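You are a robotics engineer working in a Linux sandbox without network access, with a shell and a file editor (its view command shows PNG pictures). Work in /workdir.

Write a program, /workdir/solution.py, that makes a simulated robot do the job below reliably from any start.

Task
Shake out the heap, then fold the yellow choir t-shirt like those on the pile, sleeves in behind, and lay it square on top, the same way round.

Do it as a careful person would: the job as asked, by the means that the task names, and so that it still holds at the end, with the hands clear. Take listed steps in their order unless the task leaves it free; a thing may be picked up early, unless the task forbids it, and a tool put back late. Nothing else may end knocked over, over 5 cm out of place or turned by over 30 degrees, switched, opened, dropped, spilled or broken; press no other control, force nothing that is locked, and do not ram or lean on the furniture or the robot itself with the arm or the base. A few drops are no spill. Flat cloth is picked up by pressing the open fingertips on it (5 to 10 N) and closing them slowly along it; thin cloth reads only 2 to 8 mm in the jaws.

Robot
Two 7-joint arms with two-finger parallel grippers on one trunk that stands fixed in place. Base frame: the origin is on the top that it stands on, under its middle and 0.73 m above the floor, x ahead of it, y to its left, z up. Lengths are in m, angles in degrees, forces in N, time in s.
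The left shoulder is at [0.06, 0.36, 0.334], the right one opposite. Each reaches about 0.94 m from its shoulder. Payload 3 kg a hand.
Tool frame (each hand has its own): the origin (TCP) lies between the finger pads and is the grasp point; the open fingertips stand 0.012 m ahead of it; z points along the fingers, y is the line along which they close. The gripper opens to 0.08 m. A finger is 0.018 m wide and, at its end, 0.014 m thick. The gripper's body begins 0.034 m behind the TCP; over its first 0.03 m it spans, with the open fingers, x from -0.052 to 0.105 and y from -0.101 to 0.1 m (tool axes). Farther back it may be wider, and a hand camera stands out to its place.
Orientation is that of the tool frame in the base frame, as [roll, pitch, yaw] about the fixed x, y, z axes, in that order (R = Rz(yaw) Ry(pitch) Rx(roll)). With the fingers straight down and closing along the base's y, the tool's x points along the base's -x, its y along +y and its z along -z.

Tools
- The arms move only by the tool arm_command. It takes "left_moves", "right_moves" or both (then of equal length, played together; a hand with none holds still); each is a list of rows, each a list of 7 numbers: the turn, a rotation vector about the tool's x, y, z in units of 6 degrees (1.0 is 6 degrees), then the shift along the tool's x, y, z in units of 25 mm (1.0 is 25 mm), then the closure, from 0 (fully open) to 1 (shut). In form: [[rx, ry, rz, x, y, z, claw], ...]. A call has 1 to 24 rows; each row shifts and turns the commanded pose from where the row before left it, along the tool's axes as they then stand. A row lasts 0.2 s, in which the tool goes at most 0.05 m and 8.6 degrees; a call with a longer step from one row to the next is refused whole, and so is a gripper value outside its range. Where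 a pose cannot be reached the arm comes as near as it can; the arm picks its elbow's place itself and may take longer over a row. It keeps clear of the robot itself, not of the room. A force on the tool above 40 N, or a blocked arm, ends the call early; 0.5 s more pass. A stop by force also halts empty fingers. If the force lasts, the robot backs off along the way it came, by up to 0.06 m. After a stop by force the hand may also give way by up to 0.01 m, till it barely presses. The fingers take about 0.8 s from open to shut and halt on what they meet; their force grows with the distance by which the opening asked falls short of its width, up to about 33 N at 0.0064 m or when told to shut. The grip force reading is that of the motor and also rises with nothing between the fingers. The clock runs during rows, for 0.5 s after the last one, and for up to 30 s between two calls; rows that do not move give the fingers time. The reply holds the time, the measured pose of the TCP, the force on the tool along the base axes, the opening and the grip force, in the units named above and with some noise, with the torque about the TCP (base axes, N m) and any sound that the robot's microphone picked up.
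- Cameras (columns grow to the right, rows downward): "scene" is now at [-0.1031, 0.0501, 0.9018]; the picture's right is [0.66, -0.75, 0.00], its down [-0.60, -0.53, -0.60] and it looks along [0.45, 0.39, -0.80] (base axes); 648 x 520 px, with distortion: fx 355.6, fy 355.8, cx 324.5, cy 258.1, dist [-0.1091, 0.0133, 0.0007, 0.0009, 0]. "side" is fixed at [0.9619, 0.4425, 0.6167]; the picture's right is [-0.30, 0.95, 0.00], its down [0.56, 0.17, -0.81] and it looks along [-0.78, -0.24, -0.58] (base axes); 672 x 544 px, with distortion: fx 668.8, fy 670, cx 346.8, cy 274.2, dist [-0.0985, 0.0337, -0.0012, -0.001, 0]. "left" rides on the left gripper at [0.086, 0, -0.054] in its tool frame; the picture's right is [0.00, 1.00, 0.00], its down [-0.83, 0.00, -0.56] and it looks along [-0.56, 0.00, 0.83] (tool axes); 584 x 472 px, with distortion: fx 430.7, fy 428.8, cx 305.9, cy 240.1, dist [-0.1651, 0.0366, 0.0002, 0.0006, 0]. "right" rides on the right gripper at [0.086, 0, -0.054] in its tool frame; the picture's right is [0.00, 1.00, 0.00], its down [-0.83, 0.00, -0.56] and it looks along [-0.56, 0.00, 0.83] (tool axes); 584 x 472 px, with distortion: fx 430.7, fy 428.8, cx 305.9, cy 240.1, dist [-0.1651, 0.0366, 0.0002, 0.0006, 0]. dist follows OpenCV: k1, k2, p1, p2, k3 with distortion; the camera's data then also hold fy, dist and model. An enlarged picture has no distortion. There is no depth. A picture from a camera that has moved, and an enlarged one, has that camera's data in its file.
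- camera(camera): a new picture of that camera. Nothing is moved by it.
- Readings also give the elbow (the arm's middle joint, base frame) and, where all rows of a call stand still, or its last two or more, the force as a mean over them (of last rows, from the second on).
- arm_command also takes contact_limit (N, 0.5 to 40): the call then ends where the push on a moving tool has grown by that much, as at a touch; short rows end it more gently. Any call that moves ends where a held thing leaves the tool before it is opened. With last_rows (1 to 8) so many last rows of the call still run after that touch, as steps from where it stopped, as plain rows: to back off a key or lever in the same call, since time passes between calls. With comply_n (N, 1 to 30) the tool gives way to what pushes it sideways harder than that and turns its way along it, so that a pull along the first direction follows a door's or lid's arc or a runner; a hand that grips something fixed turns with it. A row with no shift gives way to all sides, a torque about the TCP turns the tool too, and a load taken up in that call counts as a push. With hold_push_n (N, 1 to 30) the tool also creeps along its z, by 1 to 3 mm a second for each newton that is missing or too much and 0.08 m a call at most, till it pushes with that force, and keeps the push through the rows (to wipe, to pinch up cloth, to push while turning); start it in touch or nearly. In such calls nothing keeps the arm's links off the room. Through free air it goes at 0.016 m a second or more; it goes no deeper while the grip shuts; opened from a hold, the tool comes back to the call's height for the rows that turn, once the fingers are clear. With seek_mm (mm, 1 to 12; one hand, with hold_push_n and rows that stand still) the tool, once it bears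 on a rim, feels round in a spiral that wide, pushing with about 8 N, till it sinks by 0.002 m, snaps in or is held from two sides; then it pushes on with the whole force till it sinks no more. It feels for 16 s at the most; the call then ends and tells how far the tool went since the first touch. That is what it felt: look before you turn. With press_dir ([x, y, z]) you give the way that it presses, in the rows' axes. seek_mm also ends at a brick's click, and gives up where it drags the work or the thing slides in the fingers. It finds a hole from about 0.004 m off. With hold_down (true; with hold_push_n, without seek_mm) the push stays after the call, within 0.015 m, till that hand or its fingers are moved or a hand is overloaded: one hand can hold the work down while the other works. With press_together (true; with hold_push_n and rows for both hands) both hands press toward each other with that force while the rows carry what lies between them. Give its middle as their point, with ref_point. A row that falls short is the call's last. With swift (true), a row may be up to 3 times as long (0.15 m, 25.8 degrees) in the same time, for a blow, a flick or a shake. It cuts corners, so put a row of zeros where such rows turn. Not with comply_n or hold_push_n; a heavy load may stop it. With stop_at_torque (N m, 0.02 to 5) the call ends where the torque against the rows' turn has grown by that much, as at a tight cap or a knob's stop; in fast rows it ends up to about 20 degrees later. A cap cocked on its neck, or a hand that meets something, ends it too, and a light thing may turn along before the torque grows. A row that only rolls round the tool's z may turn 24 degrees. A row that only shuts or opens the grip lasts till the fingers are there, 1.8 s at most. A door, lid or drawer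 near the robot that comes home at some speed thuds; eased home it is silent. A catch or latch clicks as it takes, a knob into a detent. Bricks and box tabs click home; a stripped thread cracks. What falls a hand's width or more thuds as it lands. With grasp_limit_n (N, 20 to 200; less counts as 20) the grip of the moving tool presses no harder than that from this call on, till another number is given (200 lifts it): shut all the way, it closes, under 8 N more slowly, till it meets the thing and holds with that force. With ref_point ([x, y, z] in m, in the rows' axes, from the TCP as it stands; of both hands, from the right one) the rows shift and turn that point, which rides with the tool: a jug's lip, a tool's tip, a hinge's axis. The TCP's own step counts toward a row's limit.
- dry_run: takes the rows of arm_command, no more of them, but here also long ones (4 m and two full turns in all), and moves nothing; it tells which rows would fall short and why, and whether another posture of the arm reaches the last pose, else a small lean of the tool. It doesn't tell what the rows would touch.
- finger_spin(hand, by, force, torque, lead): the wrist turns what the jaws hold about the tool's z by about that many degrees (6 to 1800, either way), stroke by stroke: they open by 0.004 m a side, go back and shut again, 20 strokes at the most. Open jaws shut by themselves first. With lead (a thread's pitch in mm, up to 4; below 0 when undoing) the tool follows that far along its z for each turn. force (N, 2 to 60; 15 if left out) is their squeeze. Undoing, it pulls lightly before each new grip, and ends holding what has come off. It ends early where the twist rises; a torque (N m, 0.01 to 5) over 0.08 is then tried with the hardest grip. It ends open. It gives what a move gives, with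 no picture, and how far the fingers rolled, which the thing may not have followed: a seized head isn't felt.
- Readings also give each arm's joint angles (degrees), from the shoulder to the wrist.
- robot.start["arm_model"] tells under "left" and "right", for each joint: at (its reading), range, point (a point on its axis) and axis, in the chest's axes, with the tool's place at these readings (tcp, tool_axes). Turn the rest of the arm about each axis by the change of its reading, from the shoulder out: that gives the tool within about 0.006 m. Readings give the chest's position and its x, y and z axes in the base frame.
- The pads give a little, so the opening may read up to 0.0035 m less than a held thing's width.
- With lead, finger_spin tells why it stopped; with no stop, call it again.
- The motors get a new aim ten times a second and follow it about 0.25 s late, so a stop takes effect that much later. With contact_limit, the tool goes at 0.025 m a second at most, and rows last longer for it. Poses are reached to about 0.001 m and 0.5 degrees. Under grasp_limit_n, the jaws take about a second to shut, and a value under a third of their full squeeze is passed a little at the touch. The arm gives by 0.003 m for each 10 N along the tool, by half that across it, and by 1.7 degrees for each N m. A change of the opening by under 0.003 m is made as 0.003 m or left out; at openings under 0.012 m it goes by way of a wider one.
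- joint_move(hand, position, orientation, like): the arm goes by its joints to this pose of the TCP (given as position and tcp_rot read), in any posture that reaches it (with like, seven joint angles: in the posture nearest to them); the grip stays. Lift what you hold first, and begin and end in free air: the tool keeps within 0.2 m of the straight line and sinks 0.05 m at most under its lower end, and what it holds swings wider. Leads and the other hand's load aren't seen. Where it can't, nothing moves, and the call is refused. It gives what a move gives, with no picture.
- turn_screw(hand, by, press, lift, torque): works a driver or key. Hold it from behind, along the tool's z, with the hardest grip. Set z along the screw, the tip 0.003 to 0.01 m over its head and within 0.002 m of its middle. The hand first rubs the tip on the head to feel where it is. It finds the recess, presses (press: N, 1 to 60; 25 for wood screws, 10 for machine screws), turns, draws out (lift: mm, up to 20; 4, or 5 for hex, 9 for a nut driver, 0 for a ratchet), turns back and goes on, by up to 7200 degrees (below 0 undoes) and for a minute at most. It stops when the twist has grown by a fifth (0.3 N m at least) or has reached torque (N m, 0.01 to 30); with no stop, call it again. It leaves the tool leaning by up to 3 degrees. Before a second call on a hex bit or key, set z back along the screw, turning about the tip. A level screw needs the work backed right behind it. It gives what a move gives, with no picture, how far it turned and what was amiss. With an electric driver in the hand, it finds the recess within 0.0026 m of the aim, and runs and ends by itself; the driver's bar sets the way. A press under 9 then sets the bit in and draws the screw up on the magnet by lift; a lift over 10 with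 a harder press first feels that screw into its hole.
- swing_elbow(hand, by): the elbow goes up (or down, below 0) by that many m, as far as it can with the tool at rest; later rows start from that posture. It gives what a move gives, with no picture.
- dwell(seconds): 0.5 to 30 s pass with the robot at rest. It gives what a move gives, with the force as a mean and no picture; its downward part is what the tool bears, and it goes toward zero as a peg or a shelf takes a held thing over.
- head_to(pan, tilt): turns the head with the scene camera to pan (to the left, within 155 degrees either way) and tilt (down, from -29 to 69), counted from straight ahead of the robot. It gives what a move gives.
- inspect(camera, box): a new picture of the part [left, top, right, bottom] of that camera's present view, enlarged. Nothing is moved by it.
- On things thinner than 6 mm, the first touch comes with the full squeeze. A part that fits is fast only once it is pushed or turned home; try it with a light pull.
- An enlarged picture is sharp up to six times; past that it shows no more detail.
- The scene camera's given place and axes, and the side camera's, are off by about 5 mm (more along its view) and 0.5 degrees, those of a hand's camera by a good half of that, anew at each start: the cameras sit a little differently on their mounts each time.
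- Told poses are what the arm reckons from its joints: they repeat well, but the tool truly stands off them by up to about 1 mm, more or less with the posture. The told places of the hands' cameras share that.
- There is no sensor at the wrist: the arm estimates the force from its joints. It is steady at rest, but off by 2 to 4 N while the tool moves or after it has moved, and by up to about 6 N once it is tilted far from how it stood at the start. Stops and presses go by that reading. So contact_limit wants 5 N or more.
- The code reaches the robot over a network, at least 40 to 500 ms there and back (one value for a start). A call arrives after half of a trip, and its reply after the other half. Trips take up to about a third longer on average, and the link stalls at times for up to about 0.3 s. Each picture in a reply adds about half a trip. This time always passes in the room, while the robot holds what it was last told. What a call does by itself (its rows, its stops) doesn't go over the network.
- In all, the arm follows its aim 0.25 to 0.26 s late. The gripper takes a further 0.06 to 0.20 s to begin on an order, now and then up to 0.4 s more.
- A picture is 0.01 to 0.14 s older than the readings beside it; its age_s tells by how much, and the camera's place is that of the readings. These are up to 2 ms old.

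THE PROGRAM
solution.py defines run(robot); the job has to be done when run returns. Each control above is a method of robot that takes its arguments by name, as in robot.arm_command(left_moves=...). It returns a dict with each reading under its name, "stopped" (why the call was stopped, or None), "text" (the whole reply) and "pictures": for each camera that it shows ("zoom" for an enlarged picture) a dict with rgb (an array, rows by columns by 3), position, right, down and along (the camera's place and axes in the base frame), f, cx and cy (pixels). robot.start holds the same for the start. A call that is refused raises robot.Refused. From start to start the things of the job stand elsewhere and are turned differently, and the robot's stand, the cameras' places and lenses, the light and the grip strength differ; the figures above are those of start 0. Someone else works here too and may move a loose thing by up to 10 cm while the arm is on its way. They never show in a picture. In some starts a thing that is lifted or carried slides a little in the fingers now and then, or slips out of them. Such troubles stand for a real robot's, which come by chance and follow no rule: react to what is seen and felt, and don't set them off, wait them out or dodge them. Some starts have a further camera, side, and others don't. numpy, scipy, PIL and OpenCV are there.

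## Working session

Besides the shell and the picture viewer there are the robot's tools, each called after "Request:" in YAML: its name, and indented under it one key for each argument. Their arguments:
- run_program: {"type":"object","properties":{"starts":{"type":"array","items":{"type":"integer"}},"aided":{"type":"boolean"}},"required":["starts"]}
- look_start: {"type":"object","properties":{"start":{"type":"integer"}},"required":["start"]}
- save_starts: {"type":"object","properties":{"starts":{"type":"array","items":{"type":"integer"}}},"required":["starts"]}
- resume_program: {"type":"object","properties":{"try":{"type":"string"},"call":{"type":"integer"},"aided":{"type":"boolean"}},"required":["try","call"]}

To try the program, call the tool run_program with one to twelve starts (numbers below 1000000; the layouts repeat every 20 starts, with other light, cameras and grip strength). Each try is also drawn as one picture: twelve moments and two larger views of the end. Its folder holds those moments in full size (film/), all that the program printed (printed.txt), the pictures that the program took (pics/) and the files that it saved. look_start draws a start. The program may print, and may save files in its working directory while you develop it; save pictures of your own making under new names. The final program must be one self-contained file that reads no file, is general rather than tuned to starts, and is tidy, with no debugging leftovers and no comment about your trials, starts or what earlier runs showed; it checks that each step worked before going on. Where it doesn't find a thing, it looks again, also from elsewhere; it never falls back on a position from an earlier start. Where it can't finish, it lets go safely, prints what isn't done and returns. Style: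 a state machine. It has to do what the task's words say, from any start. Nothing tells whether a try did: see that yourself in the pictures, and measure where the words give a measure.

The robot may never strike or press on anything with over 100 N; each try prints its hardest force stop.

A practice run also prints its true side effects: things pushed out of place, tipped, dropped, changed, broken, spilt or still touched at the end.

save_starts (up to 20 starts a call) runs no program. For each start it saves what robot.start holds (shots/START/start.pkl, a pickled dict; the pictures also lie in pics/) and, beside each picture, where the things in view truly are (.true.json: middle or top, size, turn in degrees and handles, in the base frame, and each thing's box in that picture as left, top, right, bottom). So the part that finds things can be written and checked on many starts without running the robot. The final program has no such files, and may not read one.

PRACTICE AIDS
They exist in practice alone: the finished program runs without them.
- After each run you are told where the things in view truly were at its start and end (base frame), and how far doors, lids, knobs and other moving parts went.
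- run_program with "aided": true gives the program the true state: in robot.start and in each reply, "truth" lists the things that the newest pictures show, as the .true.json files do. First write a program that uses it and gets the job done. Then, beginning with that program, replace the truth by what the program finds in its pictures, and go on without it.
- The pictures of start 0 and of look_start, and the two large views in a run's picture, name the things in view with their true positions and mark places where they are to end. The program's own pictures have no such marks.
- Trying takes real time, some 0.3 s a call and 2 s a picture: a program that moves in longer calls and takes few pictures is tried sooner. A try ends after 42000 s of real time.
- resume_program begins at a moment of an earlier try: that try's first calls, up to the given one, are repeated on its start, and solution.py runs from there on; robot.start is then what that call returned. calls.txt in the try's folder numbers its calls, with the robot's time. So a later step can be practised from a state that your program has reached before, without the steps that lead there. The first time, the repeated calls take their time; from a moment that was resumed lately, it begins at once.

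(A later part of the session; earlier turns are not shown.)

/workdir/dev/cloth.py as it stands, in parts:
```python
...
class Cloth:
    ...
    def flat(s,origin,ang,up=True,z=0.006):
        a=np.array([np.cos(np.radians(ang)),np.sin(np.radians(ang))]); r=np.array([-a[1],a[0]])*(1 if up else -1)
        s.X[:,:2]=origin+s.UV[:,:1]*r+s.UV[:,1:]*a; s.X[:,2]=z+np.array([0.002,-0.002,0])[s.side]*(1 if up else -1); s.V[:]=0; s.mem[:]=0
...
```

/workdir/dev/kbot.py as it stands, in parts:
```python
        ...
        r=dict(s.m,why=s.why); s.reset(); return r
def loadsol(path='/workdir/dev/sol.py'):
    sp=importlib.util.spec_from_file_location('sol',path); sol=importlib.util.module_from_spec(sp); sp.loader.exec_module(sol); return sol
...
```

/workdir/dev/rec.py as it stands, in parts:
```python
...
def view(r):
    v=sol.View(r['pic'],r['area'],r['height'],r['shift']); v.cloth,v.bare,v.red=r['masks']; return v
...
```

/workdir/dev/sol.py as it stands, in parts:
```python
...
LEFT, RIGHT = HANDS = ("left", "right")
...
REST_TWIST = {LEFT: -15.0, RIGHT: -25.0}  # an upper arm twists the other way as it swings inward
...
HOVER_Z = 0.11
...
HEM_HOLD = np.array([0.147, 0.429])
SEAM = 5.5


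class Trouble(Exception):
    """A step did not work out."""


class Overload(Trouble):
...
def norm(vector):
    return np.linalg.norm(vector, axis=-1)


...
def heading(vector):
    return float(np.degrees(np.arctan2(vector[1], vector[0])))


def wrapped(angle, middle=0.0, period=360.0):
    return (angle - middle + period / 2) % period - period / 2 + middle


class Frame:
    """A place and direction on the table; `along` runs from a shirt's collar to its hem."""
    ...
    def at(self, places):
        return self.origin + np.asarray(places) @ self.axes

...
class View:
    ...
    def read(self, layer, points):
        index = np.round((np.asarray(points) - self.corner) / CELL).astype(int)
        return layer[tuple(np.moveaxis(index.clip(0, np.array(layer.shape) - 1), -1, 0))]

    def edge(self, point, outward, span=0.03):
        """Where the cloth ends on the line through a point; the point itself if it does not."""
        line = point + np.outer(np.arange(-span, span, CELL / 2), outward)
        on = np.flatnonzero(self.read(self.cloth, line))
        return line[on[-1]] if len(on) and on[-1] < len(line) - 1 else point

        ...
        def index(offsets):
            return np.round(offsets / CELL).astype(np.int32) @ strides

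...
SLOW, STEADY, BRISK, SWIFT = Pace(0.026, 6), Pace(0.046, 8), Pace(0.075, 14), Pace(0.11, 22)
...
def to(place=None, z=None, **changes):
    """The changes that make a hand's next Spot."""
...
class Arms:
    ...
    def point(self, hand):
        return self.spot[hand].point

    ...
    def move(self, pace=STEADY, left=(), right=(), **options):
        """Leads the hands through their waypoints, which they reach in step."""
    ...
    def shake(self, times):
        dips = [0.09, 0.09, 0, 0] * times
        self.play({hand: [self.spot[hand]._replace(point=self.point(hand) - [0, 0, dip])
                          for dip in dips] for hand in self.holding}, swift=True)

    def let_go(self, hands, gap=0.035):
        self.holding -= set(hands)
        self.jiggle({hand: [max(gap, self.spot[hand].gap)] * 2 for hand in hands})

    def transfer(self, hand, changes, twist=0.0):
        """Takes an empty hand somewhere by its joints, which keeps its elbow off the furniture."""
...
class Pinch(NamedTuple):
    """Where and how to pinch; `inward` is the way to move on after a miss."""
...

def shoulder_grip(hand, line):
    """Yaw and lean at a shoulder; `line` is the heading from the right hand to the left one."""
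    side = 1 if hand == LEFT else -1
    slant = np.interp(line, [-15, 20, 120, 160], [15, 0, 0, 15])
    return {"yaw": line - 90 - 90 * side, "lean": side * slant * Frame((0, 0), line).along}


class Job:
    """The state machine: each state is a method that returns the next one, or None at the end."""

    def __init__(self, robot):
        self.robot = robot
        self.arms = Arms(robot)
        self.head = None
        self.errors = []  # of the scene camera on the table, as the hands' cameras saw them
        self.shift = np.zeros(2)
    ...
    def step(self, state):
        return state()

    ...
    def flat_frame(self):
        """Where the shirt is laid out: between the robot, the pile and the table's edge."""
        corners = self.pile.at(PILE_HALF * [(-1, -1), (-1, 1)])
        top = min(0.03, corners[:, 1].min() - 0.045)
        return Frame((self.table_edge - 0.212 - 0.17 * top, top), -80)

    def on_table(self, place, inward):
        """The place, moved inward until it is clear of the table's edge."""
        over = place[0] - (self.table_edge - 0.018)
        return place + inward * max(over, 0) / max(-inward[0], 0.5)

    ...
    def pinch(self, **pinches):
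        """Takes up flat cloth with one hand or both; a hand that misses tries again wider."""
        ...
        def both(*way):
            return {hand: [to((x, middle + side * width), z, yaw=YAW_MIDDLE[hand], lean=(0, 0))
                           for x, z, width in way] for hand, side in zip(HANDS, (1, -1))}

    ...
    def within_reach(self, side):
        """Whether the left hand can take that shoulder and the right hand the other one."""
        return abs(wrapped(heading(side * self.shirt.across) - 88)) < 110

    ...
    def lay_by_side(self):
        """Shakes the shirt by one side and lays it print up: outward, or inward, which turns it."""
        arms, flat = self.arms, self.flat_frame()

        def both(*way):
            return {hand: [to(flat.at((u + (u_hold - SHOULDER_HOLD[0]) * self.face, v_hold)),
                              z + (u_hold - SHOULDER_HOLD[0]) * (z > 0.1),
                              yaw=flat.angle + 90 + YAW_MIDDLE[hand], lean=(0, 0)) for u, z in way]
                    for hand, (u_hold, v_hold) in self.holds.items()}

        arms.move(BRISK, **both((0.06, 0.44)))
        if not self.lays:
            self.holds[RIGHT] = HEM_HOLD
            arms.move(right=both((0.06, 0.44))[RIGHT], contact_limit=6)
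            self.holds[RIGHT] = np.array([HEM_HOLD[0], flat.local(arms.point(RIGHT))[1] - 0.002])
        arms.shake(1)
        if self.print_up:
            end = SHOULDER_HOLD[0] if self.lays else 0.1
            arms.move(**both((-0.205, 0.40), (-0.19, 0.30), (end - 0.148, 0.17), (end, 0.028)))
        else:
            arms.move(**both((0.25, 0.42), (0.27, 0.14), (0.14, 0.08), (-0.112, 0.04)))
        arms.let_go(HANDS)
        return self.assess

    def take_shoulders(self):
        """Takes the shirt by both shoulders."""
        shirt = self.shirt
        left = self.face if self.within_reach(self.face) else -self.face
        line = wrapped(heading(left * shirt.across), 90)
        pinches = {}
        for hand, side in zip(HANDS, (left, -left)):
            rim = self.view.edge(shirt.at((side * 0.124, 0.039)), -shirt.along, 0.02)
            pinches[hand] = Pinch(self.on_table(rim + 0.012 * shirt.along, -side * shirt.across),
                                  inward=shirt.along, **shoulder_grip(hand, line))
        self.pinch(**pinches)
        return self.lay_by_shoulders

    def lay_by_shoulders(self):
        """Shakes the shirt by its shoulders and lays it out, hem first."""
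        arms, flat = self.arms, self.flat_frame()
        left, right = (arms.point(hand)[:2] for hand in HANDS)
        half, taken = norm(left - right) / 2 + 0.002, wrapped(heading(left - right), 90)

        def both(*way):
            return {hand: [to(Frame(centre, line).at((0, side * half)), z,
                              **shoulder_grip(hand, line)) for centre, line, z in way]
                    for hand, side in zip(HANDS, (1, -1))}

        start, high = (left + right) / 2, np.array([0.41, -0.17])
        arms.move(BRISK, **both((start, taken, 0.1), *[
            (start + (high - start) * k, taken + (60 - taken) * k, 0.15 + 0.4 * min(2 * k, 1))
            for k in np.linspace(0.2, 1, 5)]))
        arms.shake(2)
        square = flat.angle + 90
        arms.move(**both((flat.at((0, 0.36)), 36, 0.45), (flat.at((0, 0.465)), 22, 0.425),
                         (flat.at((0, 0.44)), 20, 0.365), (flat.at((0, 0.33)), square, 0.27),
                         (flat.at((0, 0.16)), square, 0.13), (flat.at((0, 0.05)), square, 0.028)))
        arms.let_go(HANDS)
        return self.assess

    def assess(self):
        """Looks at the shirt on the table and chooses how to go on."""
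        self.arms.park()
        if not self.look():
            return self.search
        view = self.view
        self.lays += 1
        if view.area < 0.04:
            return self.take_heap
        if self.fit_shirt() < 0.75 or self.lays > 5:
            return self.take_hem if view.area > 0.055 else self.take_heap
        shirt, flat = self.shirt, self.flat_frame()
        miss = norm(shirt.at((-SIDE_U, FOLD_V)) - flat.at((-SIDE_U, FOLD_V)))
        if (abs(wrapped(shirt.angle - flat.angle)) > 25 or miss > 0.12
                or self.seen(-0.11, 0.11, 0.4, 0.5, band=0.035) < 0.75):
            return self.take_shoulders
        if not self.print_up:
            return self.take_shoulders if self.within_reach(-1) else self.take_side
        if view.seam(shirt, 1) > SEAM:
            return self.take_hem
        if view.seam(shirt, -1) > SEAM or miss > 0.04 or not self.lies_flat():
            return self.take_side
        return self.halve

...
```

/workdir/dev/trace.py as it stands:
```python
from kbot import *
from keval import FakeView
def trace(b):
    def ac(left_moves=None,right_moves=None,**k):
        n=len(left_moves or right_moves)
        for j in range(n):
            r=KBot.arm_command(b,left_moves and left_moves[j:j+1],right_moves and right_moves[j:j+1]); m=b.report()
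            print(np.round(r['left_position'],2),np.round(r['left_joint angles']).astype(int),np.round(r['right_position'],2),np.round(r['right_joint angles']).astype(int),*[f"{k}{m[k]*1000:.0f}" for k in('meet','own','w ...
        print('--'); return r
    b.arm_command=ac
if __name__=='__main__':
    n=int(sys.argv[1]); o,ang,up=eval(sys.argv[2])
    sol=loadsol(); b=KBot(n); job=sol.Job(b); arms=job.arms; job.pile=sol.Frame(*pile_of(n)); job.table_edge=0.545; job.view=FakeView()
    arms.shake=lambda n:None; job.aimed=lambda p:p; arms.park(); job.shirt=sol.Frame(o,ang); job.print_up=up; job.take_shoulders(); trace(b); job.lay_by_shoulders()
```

```bash
cd /workdir; python - <<'E'
p='dev/sol.py'; s=open(p).read()
def rep(a,b,n=1):
    global s
    assert s.count(a)==n,(s.count(a),a)
    s=s.replace(a,b)
def between(a,b,new):
    global s
    i=s.index(a); j=s.index(b,i); s=s[:i]+new+s[j:]
between("        square = flat.angle + 90\n","        arms.let_go(HANDS)",'''        way = both(*[(flat.at((u, v)), line, z) for u, v, z, line, _, _ in LAY])
        for hand, k in zip(HANDS, (4, 5)):
            for changes, row in zip(way[hand], LAY):
                changes["lean"] = row[k] * flat.across
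        arms.move(**way)
''')
rep("SEAM = 5.5\n","""SEAM = 5.5
LAY = [(0, 0.36, 0.45, 36, 0, 0), (0, 0.465, 0.425, 24, 0, 0), (0, 0.44, 0.365, 24, 0, 0), (0.015, 0.33, 0.27, 26, 15, 3), (0.015, 0.16, 0.13, 22, 15, 3), (0, 0.05, 0.028, 10, 10, 0)]
TW = [25, -22]
""")
rep("inward=shirt.along, **shoulder_grip(hand, line))","inward=shirt.along, **shoulder_grip(hand, line),\n                                  twist=np.interp(line, [0, 150], TW) * (hand == RIGHT))")
open(p,'w').write(s)
E
cd dev;  python keval.py "(0,5,13,18)" A | grep -v "p  "; python trace.py 0 "(0.41,-0.03),-120,False" | tail -28
```

```text
At        meet  101@5 (6,5) own  129@0  wall  132@18 shelf  215@0  err    0@18 rate   38@18 l3   36@18 r3  -16@18 jm 4
Al        meet    2@13(5,6) own   70@5  wall   17@5  shelf  195@18 err    0@13 rate   39@18 l3  -18@18 r3   44@18 jm 0
A2t       meet  104@5 (6,5) own  129@18 wall  123@18 shelf  212@0  err    0@13 rate   45@0  l3   61@18 r3  -17@18 jm 8
A2l       meet   -5@13(5,6) own   86@5  wall    3@5  shelf  159@18 err    0@18 rate   27@18 l3  -39@0  r3   28@0  jm 0
Aupt      meet   55@13(5,6) own   74@18 wall   59@0  shelf  148@18 err    0@13 rate   78@18 l3  -11@18 r3  144@5  jm 4
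Aupl      meet    8@5 (5,6) own   64@5  wall   -9@5  shelf   73@5  err    0@18 rate   58@18 l3   10@5  r3  130@5  jm 0
Aflatt    meet   38@5 (5,6) own   61@5  wall   52@13 shelf  216@18 err    0@5  rate   38@5  l3  -12@0  r3   85@18 jm 4
Aflatl    meet    7@13(5,6) own   57@5  wall   -2@5  shelf   36@5  err    0@18 rate   44@5  l3    9@5  r3  -46@5  jm 0
Aflipt    meet   48@5 (6,5) own  136@18 wall  124@18 shelf  210@0  err    0@5  rate   53@0  l3   64@0  r3  -16@13 jm 4
Aflipl    meet  -12@0 (5,6) own   84@5  wall   -1@5  shelf  145@18 err    0@5  rate   25@0  l3  -68@0  r3  -26@5  jm 0
ACt       meet   67@18(5,5) own  161@0  wall  153@0  shelf  213@18 err    0@18 rate   21@13 l3   -7@0  r3  -18@18 jm 0
ACl       meet   12@5 (5,6) own   68@5  wall   20@5  shelf  202@18 err    0@18 rate   42@18 l3   17@5  r3   47@0  jm 0
Afart     meet   73@5 (6,5) own  176@18 wall  145@18 shelf  217@0  err    0@18 rate   26@18 l3   19@18 r3  -16@18 jm 0
Afarl     meet   19@5 (5,6) own   72@5  wall   15@5  shelf  194@18 err    0@18 rate   38@18 l3   28@5  r3   42@18 jm 0
Aneart    meet    7@13(5,6) own   73@18 wall   51@5  shelf  218@18 err    0@18 rate   27@0  l3  -10@0  r3   64@5  jm 4
Anearl    meet    6@13(5,6) own   55@13 wall   -0@5  shelf   27@5  err    0@18 rate   35@13 l3   12@5  r3  -47@5  jm 0
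Adiagt    meet   23@18(6,6) own   65@18 wall   73@0  shelf  216@18 err    0@18 rate   31@18 l3    8@13 r3   41@5  jm 4
Adiagl    meet   13@5 (5,6) own   67@18 wall   -4@5  shelf  137@0  err    0@18 rate   20@18 l3   18@5  r3  -29@5  jm 0
[ 0.48 -0.18  0.49] [ 63  18 -14  75   5  78 -85] [ 0.31 -0.35  0.49] [  2 -44   0 133   0 106 -44] meet62 own217 wall29 shelf215 (5, 5)
[ 0.49 -0.21  0.47] [ 63  22 -13  73   6  72 -89] [ 0.3  -0.37  0.47] [  0 -45  -2 136  -1 107 -43] meet61 own197 wall25 shelf219 (5, 5)
[ 0.49 -0.25  0.45] [ 64  26 -12  71   6  66 -92] [ 0.29 -0.4   0.45] [ -3 -46  -4 139  -2 106 -42] meet65 own180 wall23 shelf223 (5, 5)
[ 0.5  -0.28  0.44] [ 63  29 -11  69   7  59 -94] [ 0.29 -0.42  0.44] [ -5 -46  -6 140  -3 104 -42] meet73 own180 wall22 shelf225 (5, 5)
[ 0.51 -0.31  0.44] [ 63  33 -10  66   7  53 -97] [ 0.29 -0.44  0.44] [ -6 -47  -8 141  -4 102 -42] meet82 own178 wall21 shelf229 (5, 5)
[ 0.51 -0.35  0.43] [ 63  38  -9  61   8  48 -99] [ 0.29 -0.46  0.43] [ -8 -47 -10 142  -6  99 -41] meet87 own176 wall20 shelf232 (5, 8)
[ 0.52 -0.38  0.43] [  63   44   -8   54    8   43 -101] [ 0.29 -0.48  0.43] [-10 -48 -12 143  -7  95 -41] meet83 own176 wall19 shelf237 (5, 8)
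[ 0.52 -0.36  0.4 ] [  62   44   -8   58    8   45 -102] [ 0.29 -0.47  0.4 ] [-10 -48 -11 148  -6  93 -40] meet79 own155 wall19 shelf237 (5, 8)
[ 0.52 -0.35  0.37] [  62   43   -8   60    7   47 -102] [ 0.29 -0.45  0.37] [ -9 -48 -11 152  -6  90 -39] meet73 own136 wall20 shelf236 (5, 5)
[ 0.52 -0.33  0.35] [  60   42   -7   61    9   54 -104] [ 0.29 -0.43  0.35] [ -8 -46  -8 154  -5  90 -36] meet59 own124 wall23 shelf233 (5, 5)
[ 0.52 -0.31  0.33] [  58   42   -6   61   11   61 -105] [ 0.29 -0.41  0.33] [ -6 -45  -5 156  -3  88 -34] meet49 own114 wall27 shelf231 (5, 5)
[ 0.51 -0.28  0.31] [  56   43   -5   61   13   68 -106] [ 0.29 -0.39  0.31] [ -4 -44  -2 158  -2  87 -31] meet45 own107 wall33 shelf229 (5, 5)
[ 0.51 -0.26  0.29] [  54   44   -4   60   14   75 -107] [ 0.29 -0.37  0.29] [ -2 -42   1 160   0  84 -28] meet48 own101 wall39 shelf227 (5, 6)
[ 0.51 -0.24  0.27] [  52   46   -4   58   16   82 -108] [ 0.29 -0.35  0.27] [  0 -40   4 162   2  81 -25] meet35 own96 wall47 shelf227 (5, 6)
[ 0.51 -0.21  0.24] [  51   42   -4   69   16   78 -111] [ 0.28 -0.31  0.24] [  3 -38  10 165   5  77 -18] meet15 own87 wall58 shelf229 (5, 6)
[ 0.5  -0.17  0.21] [  50   37   -4   81   16   71 -115] [ 0.27 -0.28  0.21] [  7 -35  15 167   8  70 -11] meet5 own88 wall72 shelf234 (5, 6)
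[ 0.5  -0.14  0.19] [  50   34   -4   90   16   65 -119] [ 0.27 -0.24  0.19] [ 10 -31  21 169  12  62  -4] meet5 own93 wall91 shelf241 (5, 6)
[ 0.49 -0.11  0.16] [  48   32   -5   98   17   60 -123] [ 0.26 -0.21  0.16] [ 14 -26  27 170  16  52   2] meet15 own104 wall116 shelf237 (5, 6)
[ 0.49 -0.08  0.13] [  47   30   -5  105   18   55 -127] [ 0.25 -0.17  0.13] [ 16 -19  32 170  19  40   8] meet29 own98 wall150 shelf242 (5, 6)
[ 0.48 -0.06  0.1 ] [  47   30   -4  111   18   49 -131] [ 0.24 -0.14  0.1 ] [ 17 -12  38 171  20  27  16] meet40 own90 wall189 shelf257 (5, 6)
[ 0.47 -0.04  0.08] [  46   30   -4  115   17   44 -135] [ 0.23 -0.11  0.08] [ 14  -2  44 171  10  12  32] meet54 own82 wall242 shelf288 (5, 6)
[ 0.47 -0.02  0.05] [  45   31   -4  119   18   38 -140] [ 0.22 -0.07  0.05] [ 26  10  26 165 -29   8  67] meet54 own85 wall264 shelf303 (5, 6)
--
[0.46 0.   0.03] [  44   32   -3  123   18   32 -144] [ 0.21 -0.04  0.03] [ 43  17  12 159 -40   5  84] meet53 own121 wall271 shelf317 (5, 6)
--
[0.46 0.   0.03] [  44   32   -3  123   18   32 -144] [ 0.21 -0.04  0.03] [ 42  17  12 159 -40   6  84] meet50 own122 wall271 shelf317 (5, 6)
[0.46 0.   0.03] [  44   32   -3  123   18   32 -144] [ 0.21 -0.04  0.03] [ 43  17  12 159 -40   6  84] meet53 own121 wall271 shelf317 (5, 6)
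--
```

```bash
cd /workdir; python - <<'E'
p='dev/sol.py'; s=open(p).read()
def rep(a,b,n=1):
    global s
    assert s.count(a)==n,(s.count(a),a)
    s=s.replace(a,b)
rep('''        self.pinch(**pinches)
        return self.lay_by_shoulders''','''        near = pinches[RIGHT]
        self.arms.transfer(RIGHT, to(near.place, HOVER_Z, yaw=near.yaw, lean=near.lean), near.twist)
        self.pinch(**pinches)
        return self.lay_by_shoulders''')
rep("np.array([0.41, -0.17])","np.array(HIGH[:2])")
rep("(60 - taken)","(HIGH[2] - taken)")
rep("TW = [25, -22]\n","TW = [25, -22]\nHIGH = [0.45, -0.15, 70]\n")
rep("LAY = [(0, 0.36, 0.45, 36, 0, 0), (0, 0.465, 0.425, 24, 0, 0), (0, 0.44, 0.365, 24, 0, 0), (0.015, 0.33, 0.27, 26, 15, 3), (0.015, 0.16, 0.13, 22, 15, 3), (0, 0.05, 0.028, 10, 10, 0)]",
"LAY = [(0.03, 0.36, 0.45, 45, 0, 8), (0, 0.465, 0.425, 26, 0, 10), (0, 0.44, 0.365, 26, 3, 8), (0.015, 0.33, 0.27, 28, 18, 3), (0.015, 0.16, 0.13, 24, 20, 3), (0, 0.05, 0.028, 10, 10, 0)]")
open(p,'w').write(s)
E
cd dev;  python keval.py "(0,5,13,18)" A ; python trace.py 5 "(0.335,-0.012),-80,True"
```

```text
At        meet   92@5 (6,5) own  129@0  wall  132@18 shelf  209@18 err    0@18 rate   38@18 l3   36@18 r3  -13@13 jm 8
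Al        meet   18@13(5,6) own   87@5  wall   24@5  shelf  155@5  err    0@5  rate   25@18 l3  -19@18 r3  -24@5  jm 0
Ap        meet   19@0 (5,6) own  102@5  wall  133@18 shelf  184@5  err    0@5  rate   23@5  l3  -10@18 r3   23@0  jm 8
A2t       meet   80@5 (6,5) own  129@18 wall  123@18 shelf  209@18 err    0@13 rate   54@0  l3   61@18 r3  -13@18 jm 8
A2l       meet   12@13(5,6) own   87@5  wall   25@5  shelf  157@5  err    0@5  rate   25@18 l3  -40@0  r3   24@0  jm 0
A2p       meet    9@0 (5,6) own  102@5  wall  133@18 shelf  184@5  err    0@0  rate   25@5  l3  -31@0  r3   24@0  jm 8
Aupt      meet   86@13(5,6) own   95@18 wall  148@0  shelf  209@18 err    0@18 rate   28@5  l3  -11@18 r3  144@5  jm 8
Aupl      meet   24@13(5,6) own   71@13 wall   13@5  shelf   89@5  err    0@13 rate   58@18 l3   11@5  r3  130@5  jm 0
Aupp      meet   23@0 (5,6) own  109@5  wall  133@18 shelf  171@5  err    0@5  rate   21@5  l3    7@5  r3  -15@5  jm 8
Aflatt    meet   38@5 (5,6) own   61@5  wall  148@0  shelf  209@18 err    0@18 rate   38@5  l3  -12@18 r3   24@13 jm 4
Aflatl    meet   23@13(5,6) own   63@5  wall   13@5  shelf   52@5  err    0@18 rate   44@5  l3   10@5  r3  -42@5  jm 0
Aflatp    meet   23@0 (5,6) own  101@5  wall  133@18 shelf  166@5  err    0@0  rate   45@5  l3    7@5  r3  -30@5  jm 8
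Aflipt    meet   -5@18(6,5) own  135@18 wall  123@18 shelf  209@18 err    0@18 rate   53@0  l3   64@0  r3  -14@5  jm 4
Aflipl    meet    5@0 (5,6) own   83@13 wall   21@5  shelf  138@18 err    0@5  rate   23@0  l3  -69@0  r3  -26@5  jm 0
Aflipp    meet   -7@0 (5,6) own  104@5  wall  133@18 shelf  181@5  err    0@18 rate   19@5  l3  -55@0  r3   16@0  jm 8
ACt       meet   78@13(5,5) own  158@0  wall  148@0  shelf  209@18 err    0@18 rate   21@13 l3   -7@0  r3    2@5  jm 4
ACl       meet   28@13(5,6) own   57@5  wall   42@18 shelf  235@18 err    0@0  rate   53@18 l3   19@5  r3   63@0  jm 0
ACp       meet   26@0 (5,6) own   89@5  wall  107@5  shelf  206@5  err    0@13 rate   73@5  l3   15@5  r3   57@0  jm 8
Afart     meet   69@5 (6,5) own  176@18 wall  148@0  shelf  209@18 err    0@18 rate   34@18 l3   19@18 r3  -11@13 jm 4
Afarl     meet   35@13(5,6) own   87@5  wall   25@5  shelf  160@5  err    0@0  rate   26@18 l3   30@5  r3   25@18 jm 0
Afarp     meet   33@0 (5,6) own  101@5  wall  133@18 shelf  184@5  err    0@18 rate   26@5  l3   29@5  r3   25@0  jm 8
Aneart    meet    8@13(5,6) own   92@18 wall  148@0  shelf  209@18 err    0@18 rate   14@18 l3   -9@18 r3   16@18 jm 4
Anearl    meet    9@13(5,6) own   60@13 wall   14@5  shelf   41@5  err    0@13 rate   27@13 l3   13@5  r3  -44@5  jm 0
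Anearp    meet   24@0 (5,6) own   96@5  wall  133@18 shelf  164@5  err    0@13 rate   53@5  l3   10@5  r3  -35@5  jm 8
Adiagt    meet   23@18(6,6) own   65@18 wall  148@0  shelf  209@18 err    0@18 rate   13@18 l3    8@13 r3    6@18 jm 4
Adiagl    meet   25@0 (6,6) own   67@18 wall   21@5  shelf  136@0  err    0@0  rate   22@18 l3   20@5  r3  -27@5  jm 0
Adiagp    meet   27@0 (5,6) own  104@5  wall  133@18 shelf  181@5  err    0@5  rate   19@5  l3   17@5  r3   18@18 jm 8
[ 0.47 -0.04  0.06] [  45   31   -1  120    7   32 -132] [ 0.22 -0.08  0.06] [ 40   7   9 166 -51   5  89] meet38 own60 wall128 shelf209 (5, 6)
[ 0.47 -0.04  0.1 ] [  45   25   -1  121    7   36 -131] [ 0.22 -0.08  0.1 ] [ 41  -6  19 172  -7  11  57] meet52 own78 wall223 shelf264 (5, 6)
[ 0.47 -0.04  0.17] [  47   17   -3  121    5   44 -126] [ 0.23 -0.1   0.17] [ 51 -25   9 172   3  30  42] meet45 own94 wall161 shelf171 (5, 6)
[ 0.48 -0.04  0.24] [  48   11   -4  119    3   51 -120] [ 0.24 -0.11  0.24] [ 51 -38   4 168   2  49  35] meet39 own119 wall124 shelf121 (5, 6)
[ 0.48 -0.03  0.31] [  48    6   -5  114    1   60 -115] [ 0.25 -0.13  0.31] [ 50 -44   1 160   1  66  28] meet33 own145 wall109 shelf102 (5, 6)
[ 0.48 -0.03  0.36] [  48    4   -6  109    0   67 -112] [ 0.26 -0.14  0.36] [ 50 -46  -2 154  -1  75  23] meet34 own154 wall103 shelf96 (5, 6)
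[ 0.49 -0.03  0.42] [  48    3   -6  103    0   75 -108] [ 0.27 -0.15  0.42] [ 50 -46  -4 146  -3  84  18] meet38 own175 wall103 shelf95 (5, 6)
[ 0.49 -0.03  0.47] [  48    3   -6   94    0   83 -104] [ 0.28 -0.17  0.47] [ 50 -46  -6 137  -4  92  12] meet44 own206 wall106 shelf96 (5, 6)
[ 0.49 -0.03  0.51] [ 48   4  -6  87   0  89 -99] [ 0.3  -0.19  0.51] [ 52 -45 -10 131  -6  96   4] meet57 own232 wall112 shelf96 (5, 6)
[ 0.49 -0.03  0.55] [ 48   6  -7  79   1  94 -93] [ 0.32 -0.2   0.55] [ 53 -43 -13 123  -9 100  -4] meet76 own260 wall120 shelf98 (5, 6)
[ 0.49 -0.03  0.55] [ 48   6  -7  79   1  94 -81] [ 0.36 -0.24  0.55] [ 55 -43 -20 122 -14  99 -20] meet105 own272 wall128 shelf94 (5, 6)
[ 0.49 -0.03  0.55] [ 49   6  -7  79   1  94 -68] [ 0.41 -0.27  0.55] [ 59 -40 -27 118 -17  98 -36] meet130 own289 wall145 shelf98 (6, 6)
--
[ 0.5  -0.07  0.53] [ 50  10  -6  78   1  89 -70] [ 0.4  -0.3   0.53] [ 56 -44 -28 122 -18  99 -34] meet128 own269 wall128 shelf90 (6, 6)
[ 0.5  -0.11  0.52] [ 51  13  -5  76   1  84 -72] [ 0.38 -0.33  0.52] [ 53 -47 -28 126 -20 100 -32] meet127 own247 wall110 shelf79 (6, 6)
[ 0.5  -0.15  0.5 ] [ 52  16  -4  75   1  78 -74] [ 0.37 -0.36  0.5 ] [ 50 -50 -29 129 -21 101 -30] meet129 own226 wall92 shelf63 (6, 6)
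[ 0.51 -0.19  0.48] [ 53  20  -3  73   1  72 -76] [ 0.36 -0.39  0.48] [ 47 -52 -31 131 -22 103 -30] meet130 own209 wall79 shelf55 (6, 6)
[ 0.51 -0.23  0.47] [ 54  24  -2  71   1  65 -79] [ 0.35 -0.42  0.47] [ 44 -53 -33 133 -23 105 -29] meet132 own194 wall67 shelf50 (7, 7)
[ 0.52 -0.27  0.45] [ 55  29  -1  69   0  59 -81] [ 0.34 -0.45  0.45] [ 41 -55 -36 134 -25 106 -29] meet133 own180 wall54 shelf49 (8, 7)
[ 0.52 -0.31  0.44] [ 55  33   0  65   0  53 -84] [ 0.33 -0.47  0.44] [ 38 -55 -36 135 -26 106 -27] meet124 own175 wall45 shelf53 (5, 8)
[ 0.52 -0.34  0.44] [ 56  38   1  61  -1  47 -87] [ 0.32 -0.49  0.44] [ 35 -56 -37 136 -27 106 -25] meet115 own170 wall36 shelf57 (5, 8)
[ 0.52 -0.38  0.43] [ 57  44   2  53  -2  42 -91] [ 0.31 -0.51  0.43] [ 32 -57 -38 137 -29 106 -23] meet107 own166 wall27 shelf62 (5, 8)
[ 0.53 -0.41  0.42] [ 58  55   3  39  -3  40 -94] [ 0.3  -0.52  0.42] [ 30 -58 -39 137 -30 106 -21] meet98 own162 wall18 shelf68 (5, 8)
[ 0.53 -0.4   0.39] [ 57  52   4  46  -2  41 -95] [ 0.3  -0.51  0.39] [ 29 -59 -40 142 -30 103 -20] meet97 own143 wall15 shelf66 (5, 8)
[ 0.52 -0.39  0.36] [ 55  51   5  49  -1  44 -96] [ 0.3  -0.5   0.36] [ 29 -59 -42 147 -30 100 -18] meet97 own126 wall13 shelf64 (5, 8)
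[ 0.52 -0.37  0.35] [ 53  49   7  53   1  50 -98] [ 0.3  -0.48  0.35] [ 30 -58 -42 149 -29  98 -16] meet101 own117 wall17 shelf62 (5, 8)
[ 0.52 -0.34  0.33] [ 51  48   8  54   3  56 -99] [ 0.3  -0.46  0.33] [ 31 -57 -43 152 -28  96 -15] meet107 own108 wall23 shelf60 (5, 8)
[ 0.52 -0.32  0.31] [  49   48    9   54    5   63 -101] [ 0.3  -0.44  0.31] [ 33 -56 -43 155 -27  93 -12] meet110 own93 wall30 shelf59 (5, 6)
[ 0.52 -0.3   0.29] [  47   49   10   53    7   70 -102] [ 0.3  -0.41  0.29] [ 34 -54 -43 158 -26  90 -10] meet96 own81 wall39 shelf58 (5, 6)
[ 0.52 -0.28  0.27] [  45   51   10   52    8   77 -102] [ 0.3  -0.39  0.27] [ 36 -52 -42 160 -26  86  -8] meet84 own72 wall49 shelf57 (5, 6)
[ 0.51 -0.24  0.24] [  44   52   10   53    8   83 -104] [ 0.29 -0.36  0.24] [ 41 -47 -41 163 -24  81  -2] meet56 own63 wall74 shelf64 (5, 6)
[ 0.51 -0.21  0.21] [  41   47   10   66    9   78 -107] [ 0.28 -0.32  0.21] [ 45 -41 -39 166 -22  75   3] meet36 own63 wall104 shelf86 (5, 6)
[ 0.5  -0.18  0.19] [  39   42   10   78   10   71 -111] [ 0.28 -0.29  0.19] [ 51 -35 -37 168 -20  67   9] meet25 own74 wall136 shelf122 (5, 6)
[ 0.5  -0.15  0.16] [  37   39   10   87   10   66 -115] [ 0.27 -0.25  0.16] [ 56 -28 -35 170 -17  57  15] meet24 own91 wall168 shelf151 (5, 6)
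[ 0.49 -0.12  0.13] [  35   37   10   95   11   61 -119] [ 0.26 -0.22  0.13] [ 62 -20 -33 171 -14  46  21] meet33 own93 wall199 shelf184 (5, 6)
[ 0.49 -0.1   0.1 ] [  35   36   10  101   10   54 -123] [ 0.25 -0.18  0.1 ] [ 68 -13 -30 171 -10  34  28] meet36 own95 wall224 shelf223 (5, 6)
[ 0.48 -0.08  0.08] [  34   35   10  107    8   48 -126] [ 0.24 -0.15  0.08] [ 74  -4 -27 171  -3  22  34] meet45 own97 wall244 shelf269 (5, 6)
--
[ 0.47 -0.06  0.05] [  34   35    9  112    7   41 -130] [ 0.23 -0.12  0.05] [ 78   6 -19 170  18   9  29] meet56 own112 wall252 shelf301 (5, 6)
[ 0.47 -0.04  0.03] [  34   36    9  116    5   34 -132] [ 0.22 -0.08  0.03] [ 70  15  -1 165  36   0  23] meet59 own130 wall258 shelf316 (5, 6)
--
[ 0.47 -0.04  0.03] [  34   36    9  117    5   34 -132] [ 0.22 -0.08  0.03] [ 70  15  -1 165  36   1  23] meet57 own131 wall258 shelf316 (5, 6)
[ 0.47 -0.04  0.03] [  34   36    9  116    5   34 -132] [ 0.22 -0.08  0.03] [ 70  15  -1 165  36   0  23] meet59 own130 wall258 shelf316 (5, 6)
--
```

```bash
cd /workdir; python - <<'E'
p='dev/sol.py'; s=open(p).read()
def rep(a,b,n=1):
    global s
    assert s.count(a)==n,(s.count(a),a)
    s=s.replace(a,b)
def between(a,b,new):
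    global s
    i=s.index(a); j=s.index(b,i); s=s[:i]+new+s[j:]
between("LAY = [","\n\n\nclass Trouble","")
rep("SEAM = 5.5\n\n\n\n","SEAM = 5.5\n\n\n")
between("def shoulder_grip(","class Job:",'''def parting(line):
    """How far the wrists lean apart when the right hand sees the left one under that heading."""
    return float(np.interp(line, [-15, 20, 120, 160], [15, 0, 0, 15]))


''')
between("    def take_shoulders(self):","    def assess(self):",'''    def take_shoulders(self):
        """Takes the shirt by both shoulders."""
        shirt = self.shirt
        left = self.face if self.within_reach(self.face) else -self.face
        line = wrapped(heading(left * shirt.across), 90)
        near = RIGHT if line < 90 else LEFT
        pinches = {}
        for hand, side, yaw in ((LEFT, left, line - 180), (RIGHT, -left, line)):
            outward = side * shirt.across
            rim = self.view.edge(shirt.at((side * 0.124, 0.039)), -shirt.along, 0.02)
            twist = 0.3 * abs(line - 90) if hand == near else REST_TWIST[hand]
            pinches[hand] = Pinch(self.on_table(rim + 0.012 * shirt.along, -outward), yaw,
                                  shirt.along, lean=parting(line) * outward, twist=twist)
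        first = pinches[near]
        self.arms.transfer(near, to(first.place, HOVER_Z, yaw=first.yaw, lean=first.lean), first.twist)
        self.pinch(**pinches)
        return self.lay_by_shoulders

    def lay_by_shoulders(self):
        """Shakes the shirt by its shoulders and lays it out, hem first."""
        arms, flat = self.arms, self.flat_frame()
        left, right = (arms.point(hand)[:2] for hand in HANDS)
        half, taken = norm(left - right) / 2 + 0.002, wrapped(heading(left - right), 90)

        def both(way):
            ways = {LEFT: [], RIGHT: []}
            for centre, z, line, leans in way:
                hands = Frame(centre, line)
                for hand, side, lean in zip(HANDS, (1, -1), leans):
                    ways[hand].append(to(hands.at((0, side * half)), z, yaw=line - 90 - 90 * side,
                                         lean=lean * hands.along))
            return ways

        start, high = (left + right) / 2, np.array([0.45, -0.15])
        lift = [(start + (high - start) * k, min(0.1 + 0.9 * k, 0.55), taken + (70 - taken) * k)
                for k in np.linspace(0, 1, 6)]
        arms.move(BRISK, **both((*step, parting(step[2]) * np.array([1, -1])) for step in lift))
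        arms.shake(2)
        arms.move(**both([(flat.at((0.03, 0.36)), 0.45, 45, (0, 12)),
                          (flat.at((0, 0.465)), 0.425, 26, (0, 17)),
                          (flat.at((0, 0.44)), 0.365, 26, (3, 14)),
                          (flat.at((0.015, 0.33)), 0.27, 28, (18, 5)),
                          (flat.at((0.012, 0.16)), 0.13, 24, (20, 3)),
                          (flat.at((0, 0.05)), 0.028, flat.angle + 90, (12, 0))]))
        arms.let_go(HANDS)
        return self.assess

''')
open(p,'w').write(s)
E
cd dev;  python keval.py "(0,3,5,13,18)" A,S,F; sed -n 36,48p sol.py
```

```text
At        meet  100@5 (6,5) own  150@5  wall  133@18 shelf  215@0  err    0@0  rate   15@0  l3  -14@13 r3  -16@18 jm 10
Al        meet   24@3 (5,6) own   86@5  wall   34@5  shelf  151@5  err    0@5  rate   31@0  l3   17@5  r3  -23@5  jm 0
Ap        meet   25@3 (5,6) own  103@5  wall  133@18 shelf  183@5  err    0@5  rate   22@0  l3   12@5  r3   22@0  jm 10
A2t       meet   94@5 (6,5) own  161@5  wall  133@18 shelf  212@0  err    0@0  rate   12@13 l3   12@5  r3  -17@18 jm 10
A2l       meet   14@13(5,6) own   87@5  wall   35@5  shelf  153@5  err    0@3  rate   25@13 l3  -29@0  r3  -23@5  jm 0
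A2p       meet   15@0 (5,6) own  102@5  wall  133@18 shelf  183@5  err    0@5  rate   23@0  l3  -20@0  r3   23@0  jm 10
Aupt      meet   86@13(5,6) own   95@5  wall  148@0  shelf  209@18 err    0@3  rate   28@5  l3  -11@18 r3  144@5  jm 10
Aupl      meet   22@3 (5,6) own   72@5  wall   26@5  shelf   96@5  err    0@18 rate   55@3  l3   13@5  r3  130@3  jm 0
Aupp      meet   23@3 (5,6) own  110@5  wall  133@18 shelf  171@5  err    0@5  rate   19@5  l3    8@5  r3  -12@5  jm 10
Aflatt    meet   38@5 (5,6) own   59@5  wall  148@0  shelf  209@18 err    0@18 rate   40@5  l3  -12@18 r3   26@13 jm 5
Aflatl    meet   22@3 (5,6) own   65@5  wall   27@5  shelf   61@5  err    0@18 rate   44@5  l3   12@5  r3  -41@5  jm 0
Aflatp    meet   22@3 (5,6) own  103@5  wall  133@18 shelf  168@5  err    0@13 rate   41@5  l3    7@5  r3  -27@5  jm 10
Aflipt    meet   52@5 (4,3) own  177@0  wall  133@18 shelf  210@0  err    0@5  rate   15@5  l3  -19@0  r3  -16@13 jm 15
Aflipl    meet    6@3 (5,6) own   83@13 wall   32@5  shelf  136@18 err    0@5  rate   23@0  l3  -67@0  r3  -26@5  jm 0
Aflipp    meet   -5@0 (5,6) own  105@5  wall  133@18 shelf  181@5  err    0@5  rate   19@5  l3  -53@0  r3   15@0  jm 10
ACt       meet   78@13(5,5) own  155@0  wall  148@0  shelf  209@18 err    0@18 rate   21@13 l3   -7@0  r3    5@5  jm 5
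ACl       meet   27@3 (5,6) own   53@5  wall   44@18 shelf  246@18 err    0@13 rate   59@18 l3   21@5  r3   71@0  jm 0
ACp       meet   26@3 (5,6) own   87@5  wall   98@5  shelf  209@18 err    0@5  rate   81@5  l3   16@5  r3   64@0  jm 10
Afart     meet   67@5 (6,5) own  188@5  wall  133@18 shelf  217@0  err    0@0  rate   11@0  l3   10@13 r3  -16@18 jm 10
Afarl     meet   30@3 (5,6) own   85@5  wall   33@5  shelf  145@5  err    0@13 rate   22@18 l3   27@5  r3  -24@5  jm 0
Afarp     meet   29@3 (5,6) own  104@5  wall  133@18 shelf  182@5  err    0@5  rate   19@0  l3   23@5  r3   20@0  jm 10
Aneart    meet    8@13(5,6) own   91@18 wall  148@0  shelf  209@18 err    0@18 rate   13@18 l3   -9@18 r3   16@18 jm 5
Anearl    meet    8@13(5,6) own   63@13 wall   27@5  shelf   56@5  err    0@13 rate   22@13 l3   15@5  r3  -42@5  jm 0
Anearp    meet   24@3 (5,6) own  101@5  wall  133@18 shelf  167@5  err    0@18 rate   45@5  l3   10@5  r3  -30@5  jm 10
Adiagt    meet   23@3 (6,6) own   65@18 wall  148@0  shelf  209@18 err    0@18 rate   14@18 l3  -12@3  r3    9@18 jm 10
Adiagl    meet   15@13(5,6) own   67@3  wall   35@5  shelf  143@0  err    0@13 rate   27@18 l3  -26@18 r3   27@18 jm 0
Adiagp    meet   16@3 (5,6) own  102@5  wall  133@18 shelf  183@5  err    0@5  rate   28@18 l3  -17@0  r3   28@18 jm 10
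Sinward   meet  149@5 (6,1) own   83@0  wall   81@0  shelf  207@5  err    0@13 rate   12@5  l3   11@5  r3  -19@5  jm 0
Spark1    meet  127@5 (8,1) own   83@0  wall   96@0  shelf  209@18 err    0@18 rate   19@5  l3   11@5  r3  -17@5  jm 10
Sfirst    meet   76@5 (8,1) own   64@18 wall    7@5  shelf  197@13 err    0@5  rate   14@5  l3   28@18 r3  -21@5  jm 0
Spark1b   meet  161@5 (6,5) own  193@0  wall  133@18 shelf  209@18 err    0@0  rate   12@0  l3   18@18 r3  -23@5  jm 10
Ssideb    meet  159@5 (6,5) own  193@0  wall  148@0  shelf  209@18 err    0@18 rate   14@18 l3    6@5  r3    0@18 jm 5
Soutb     meet   66@5 (8,1) own   68@0  wall   14@0  shelf  217@0  err    0@5  rate   15@5  l3   26@18 r3  -14@5  jm 0
Spark1c   meet  160@5 (6,5) own  193@0  wall  133@18 shelf  209@18 err    0@0  rate   11@0  l3   12@18 r3   -6@5  jm 10
Sside     meet  173@5 (6,5) own  193@0  wall  148@0  shelf  209@18 err    0@3  rate   15@13 l3   -7@5  r3    0@18 jm 5
Soutward  meet   67@5 (8,1) own   26@0  wall    6@0  shelf  209@0  err    0@5  rate   17@13 l3   23@18 r3  -24@5  jm 0
Spark2    meet  167@5 (6,5) own  193@0  wall  133@18 shelf  209@18 err    0@13 rate   13@0  l3    9@18 r3  -15@5  jm 10
Fhalve    meet    6@5 (5,6) own   60@5  wall   74@5  shelf   87@5  err    0@13 rate   32@0  l3  -11@18 r3  -48@0  jm 5
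Ffold     meet    9@5 (5,6) own   98@5  wall   89@0  shelf  183@5  err    0@5  rate   26@5  l3   23@3  r3  -54@0  jm 15
Fstack    meet   13@5 (5,6) own   97@0  wall   52@5  shelf  105@0  err    0@18 rate   24@18 l3   27@5  r3   52@5  jm 0
Fpat      meet   42@13(8,9) own  121@0  wall  133@18 shelf  209@18 err    0@0  rate   15@0  l3  -18@0  r3    0@0  jm 10
Fpark3    meet  302@5 (5,1) own  121@0  wall  133@18 shelf  929@3  err    0@0  rate    0@0  l3    0@0  r3    0@0  jm 10

PILE_TOP = 0.048
PILE_HALF = np.array([0.0945, 0.1145])
HEM_V = 0.438
FOLD_V = 0.232
SIDE_U = 0.157
FOLD_U = 0.085
SHOULDER_HOLD = np.array([0.128, 0.053])
HEM_HOLD = np.array([0.147, 0.429])
SEAM = 5.5


class Trouble(Exception):
```

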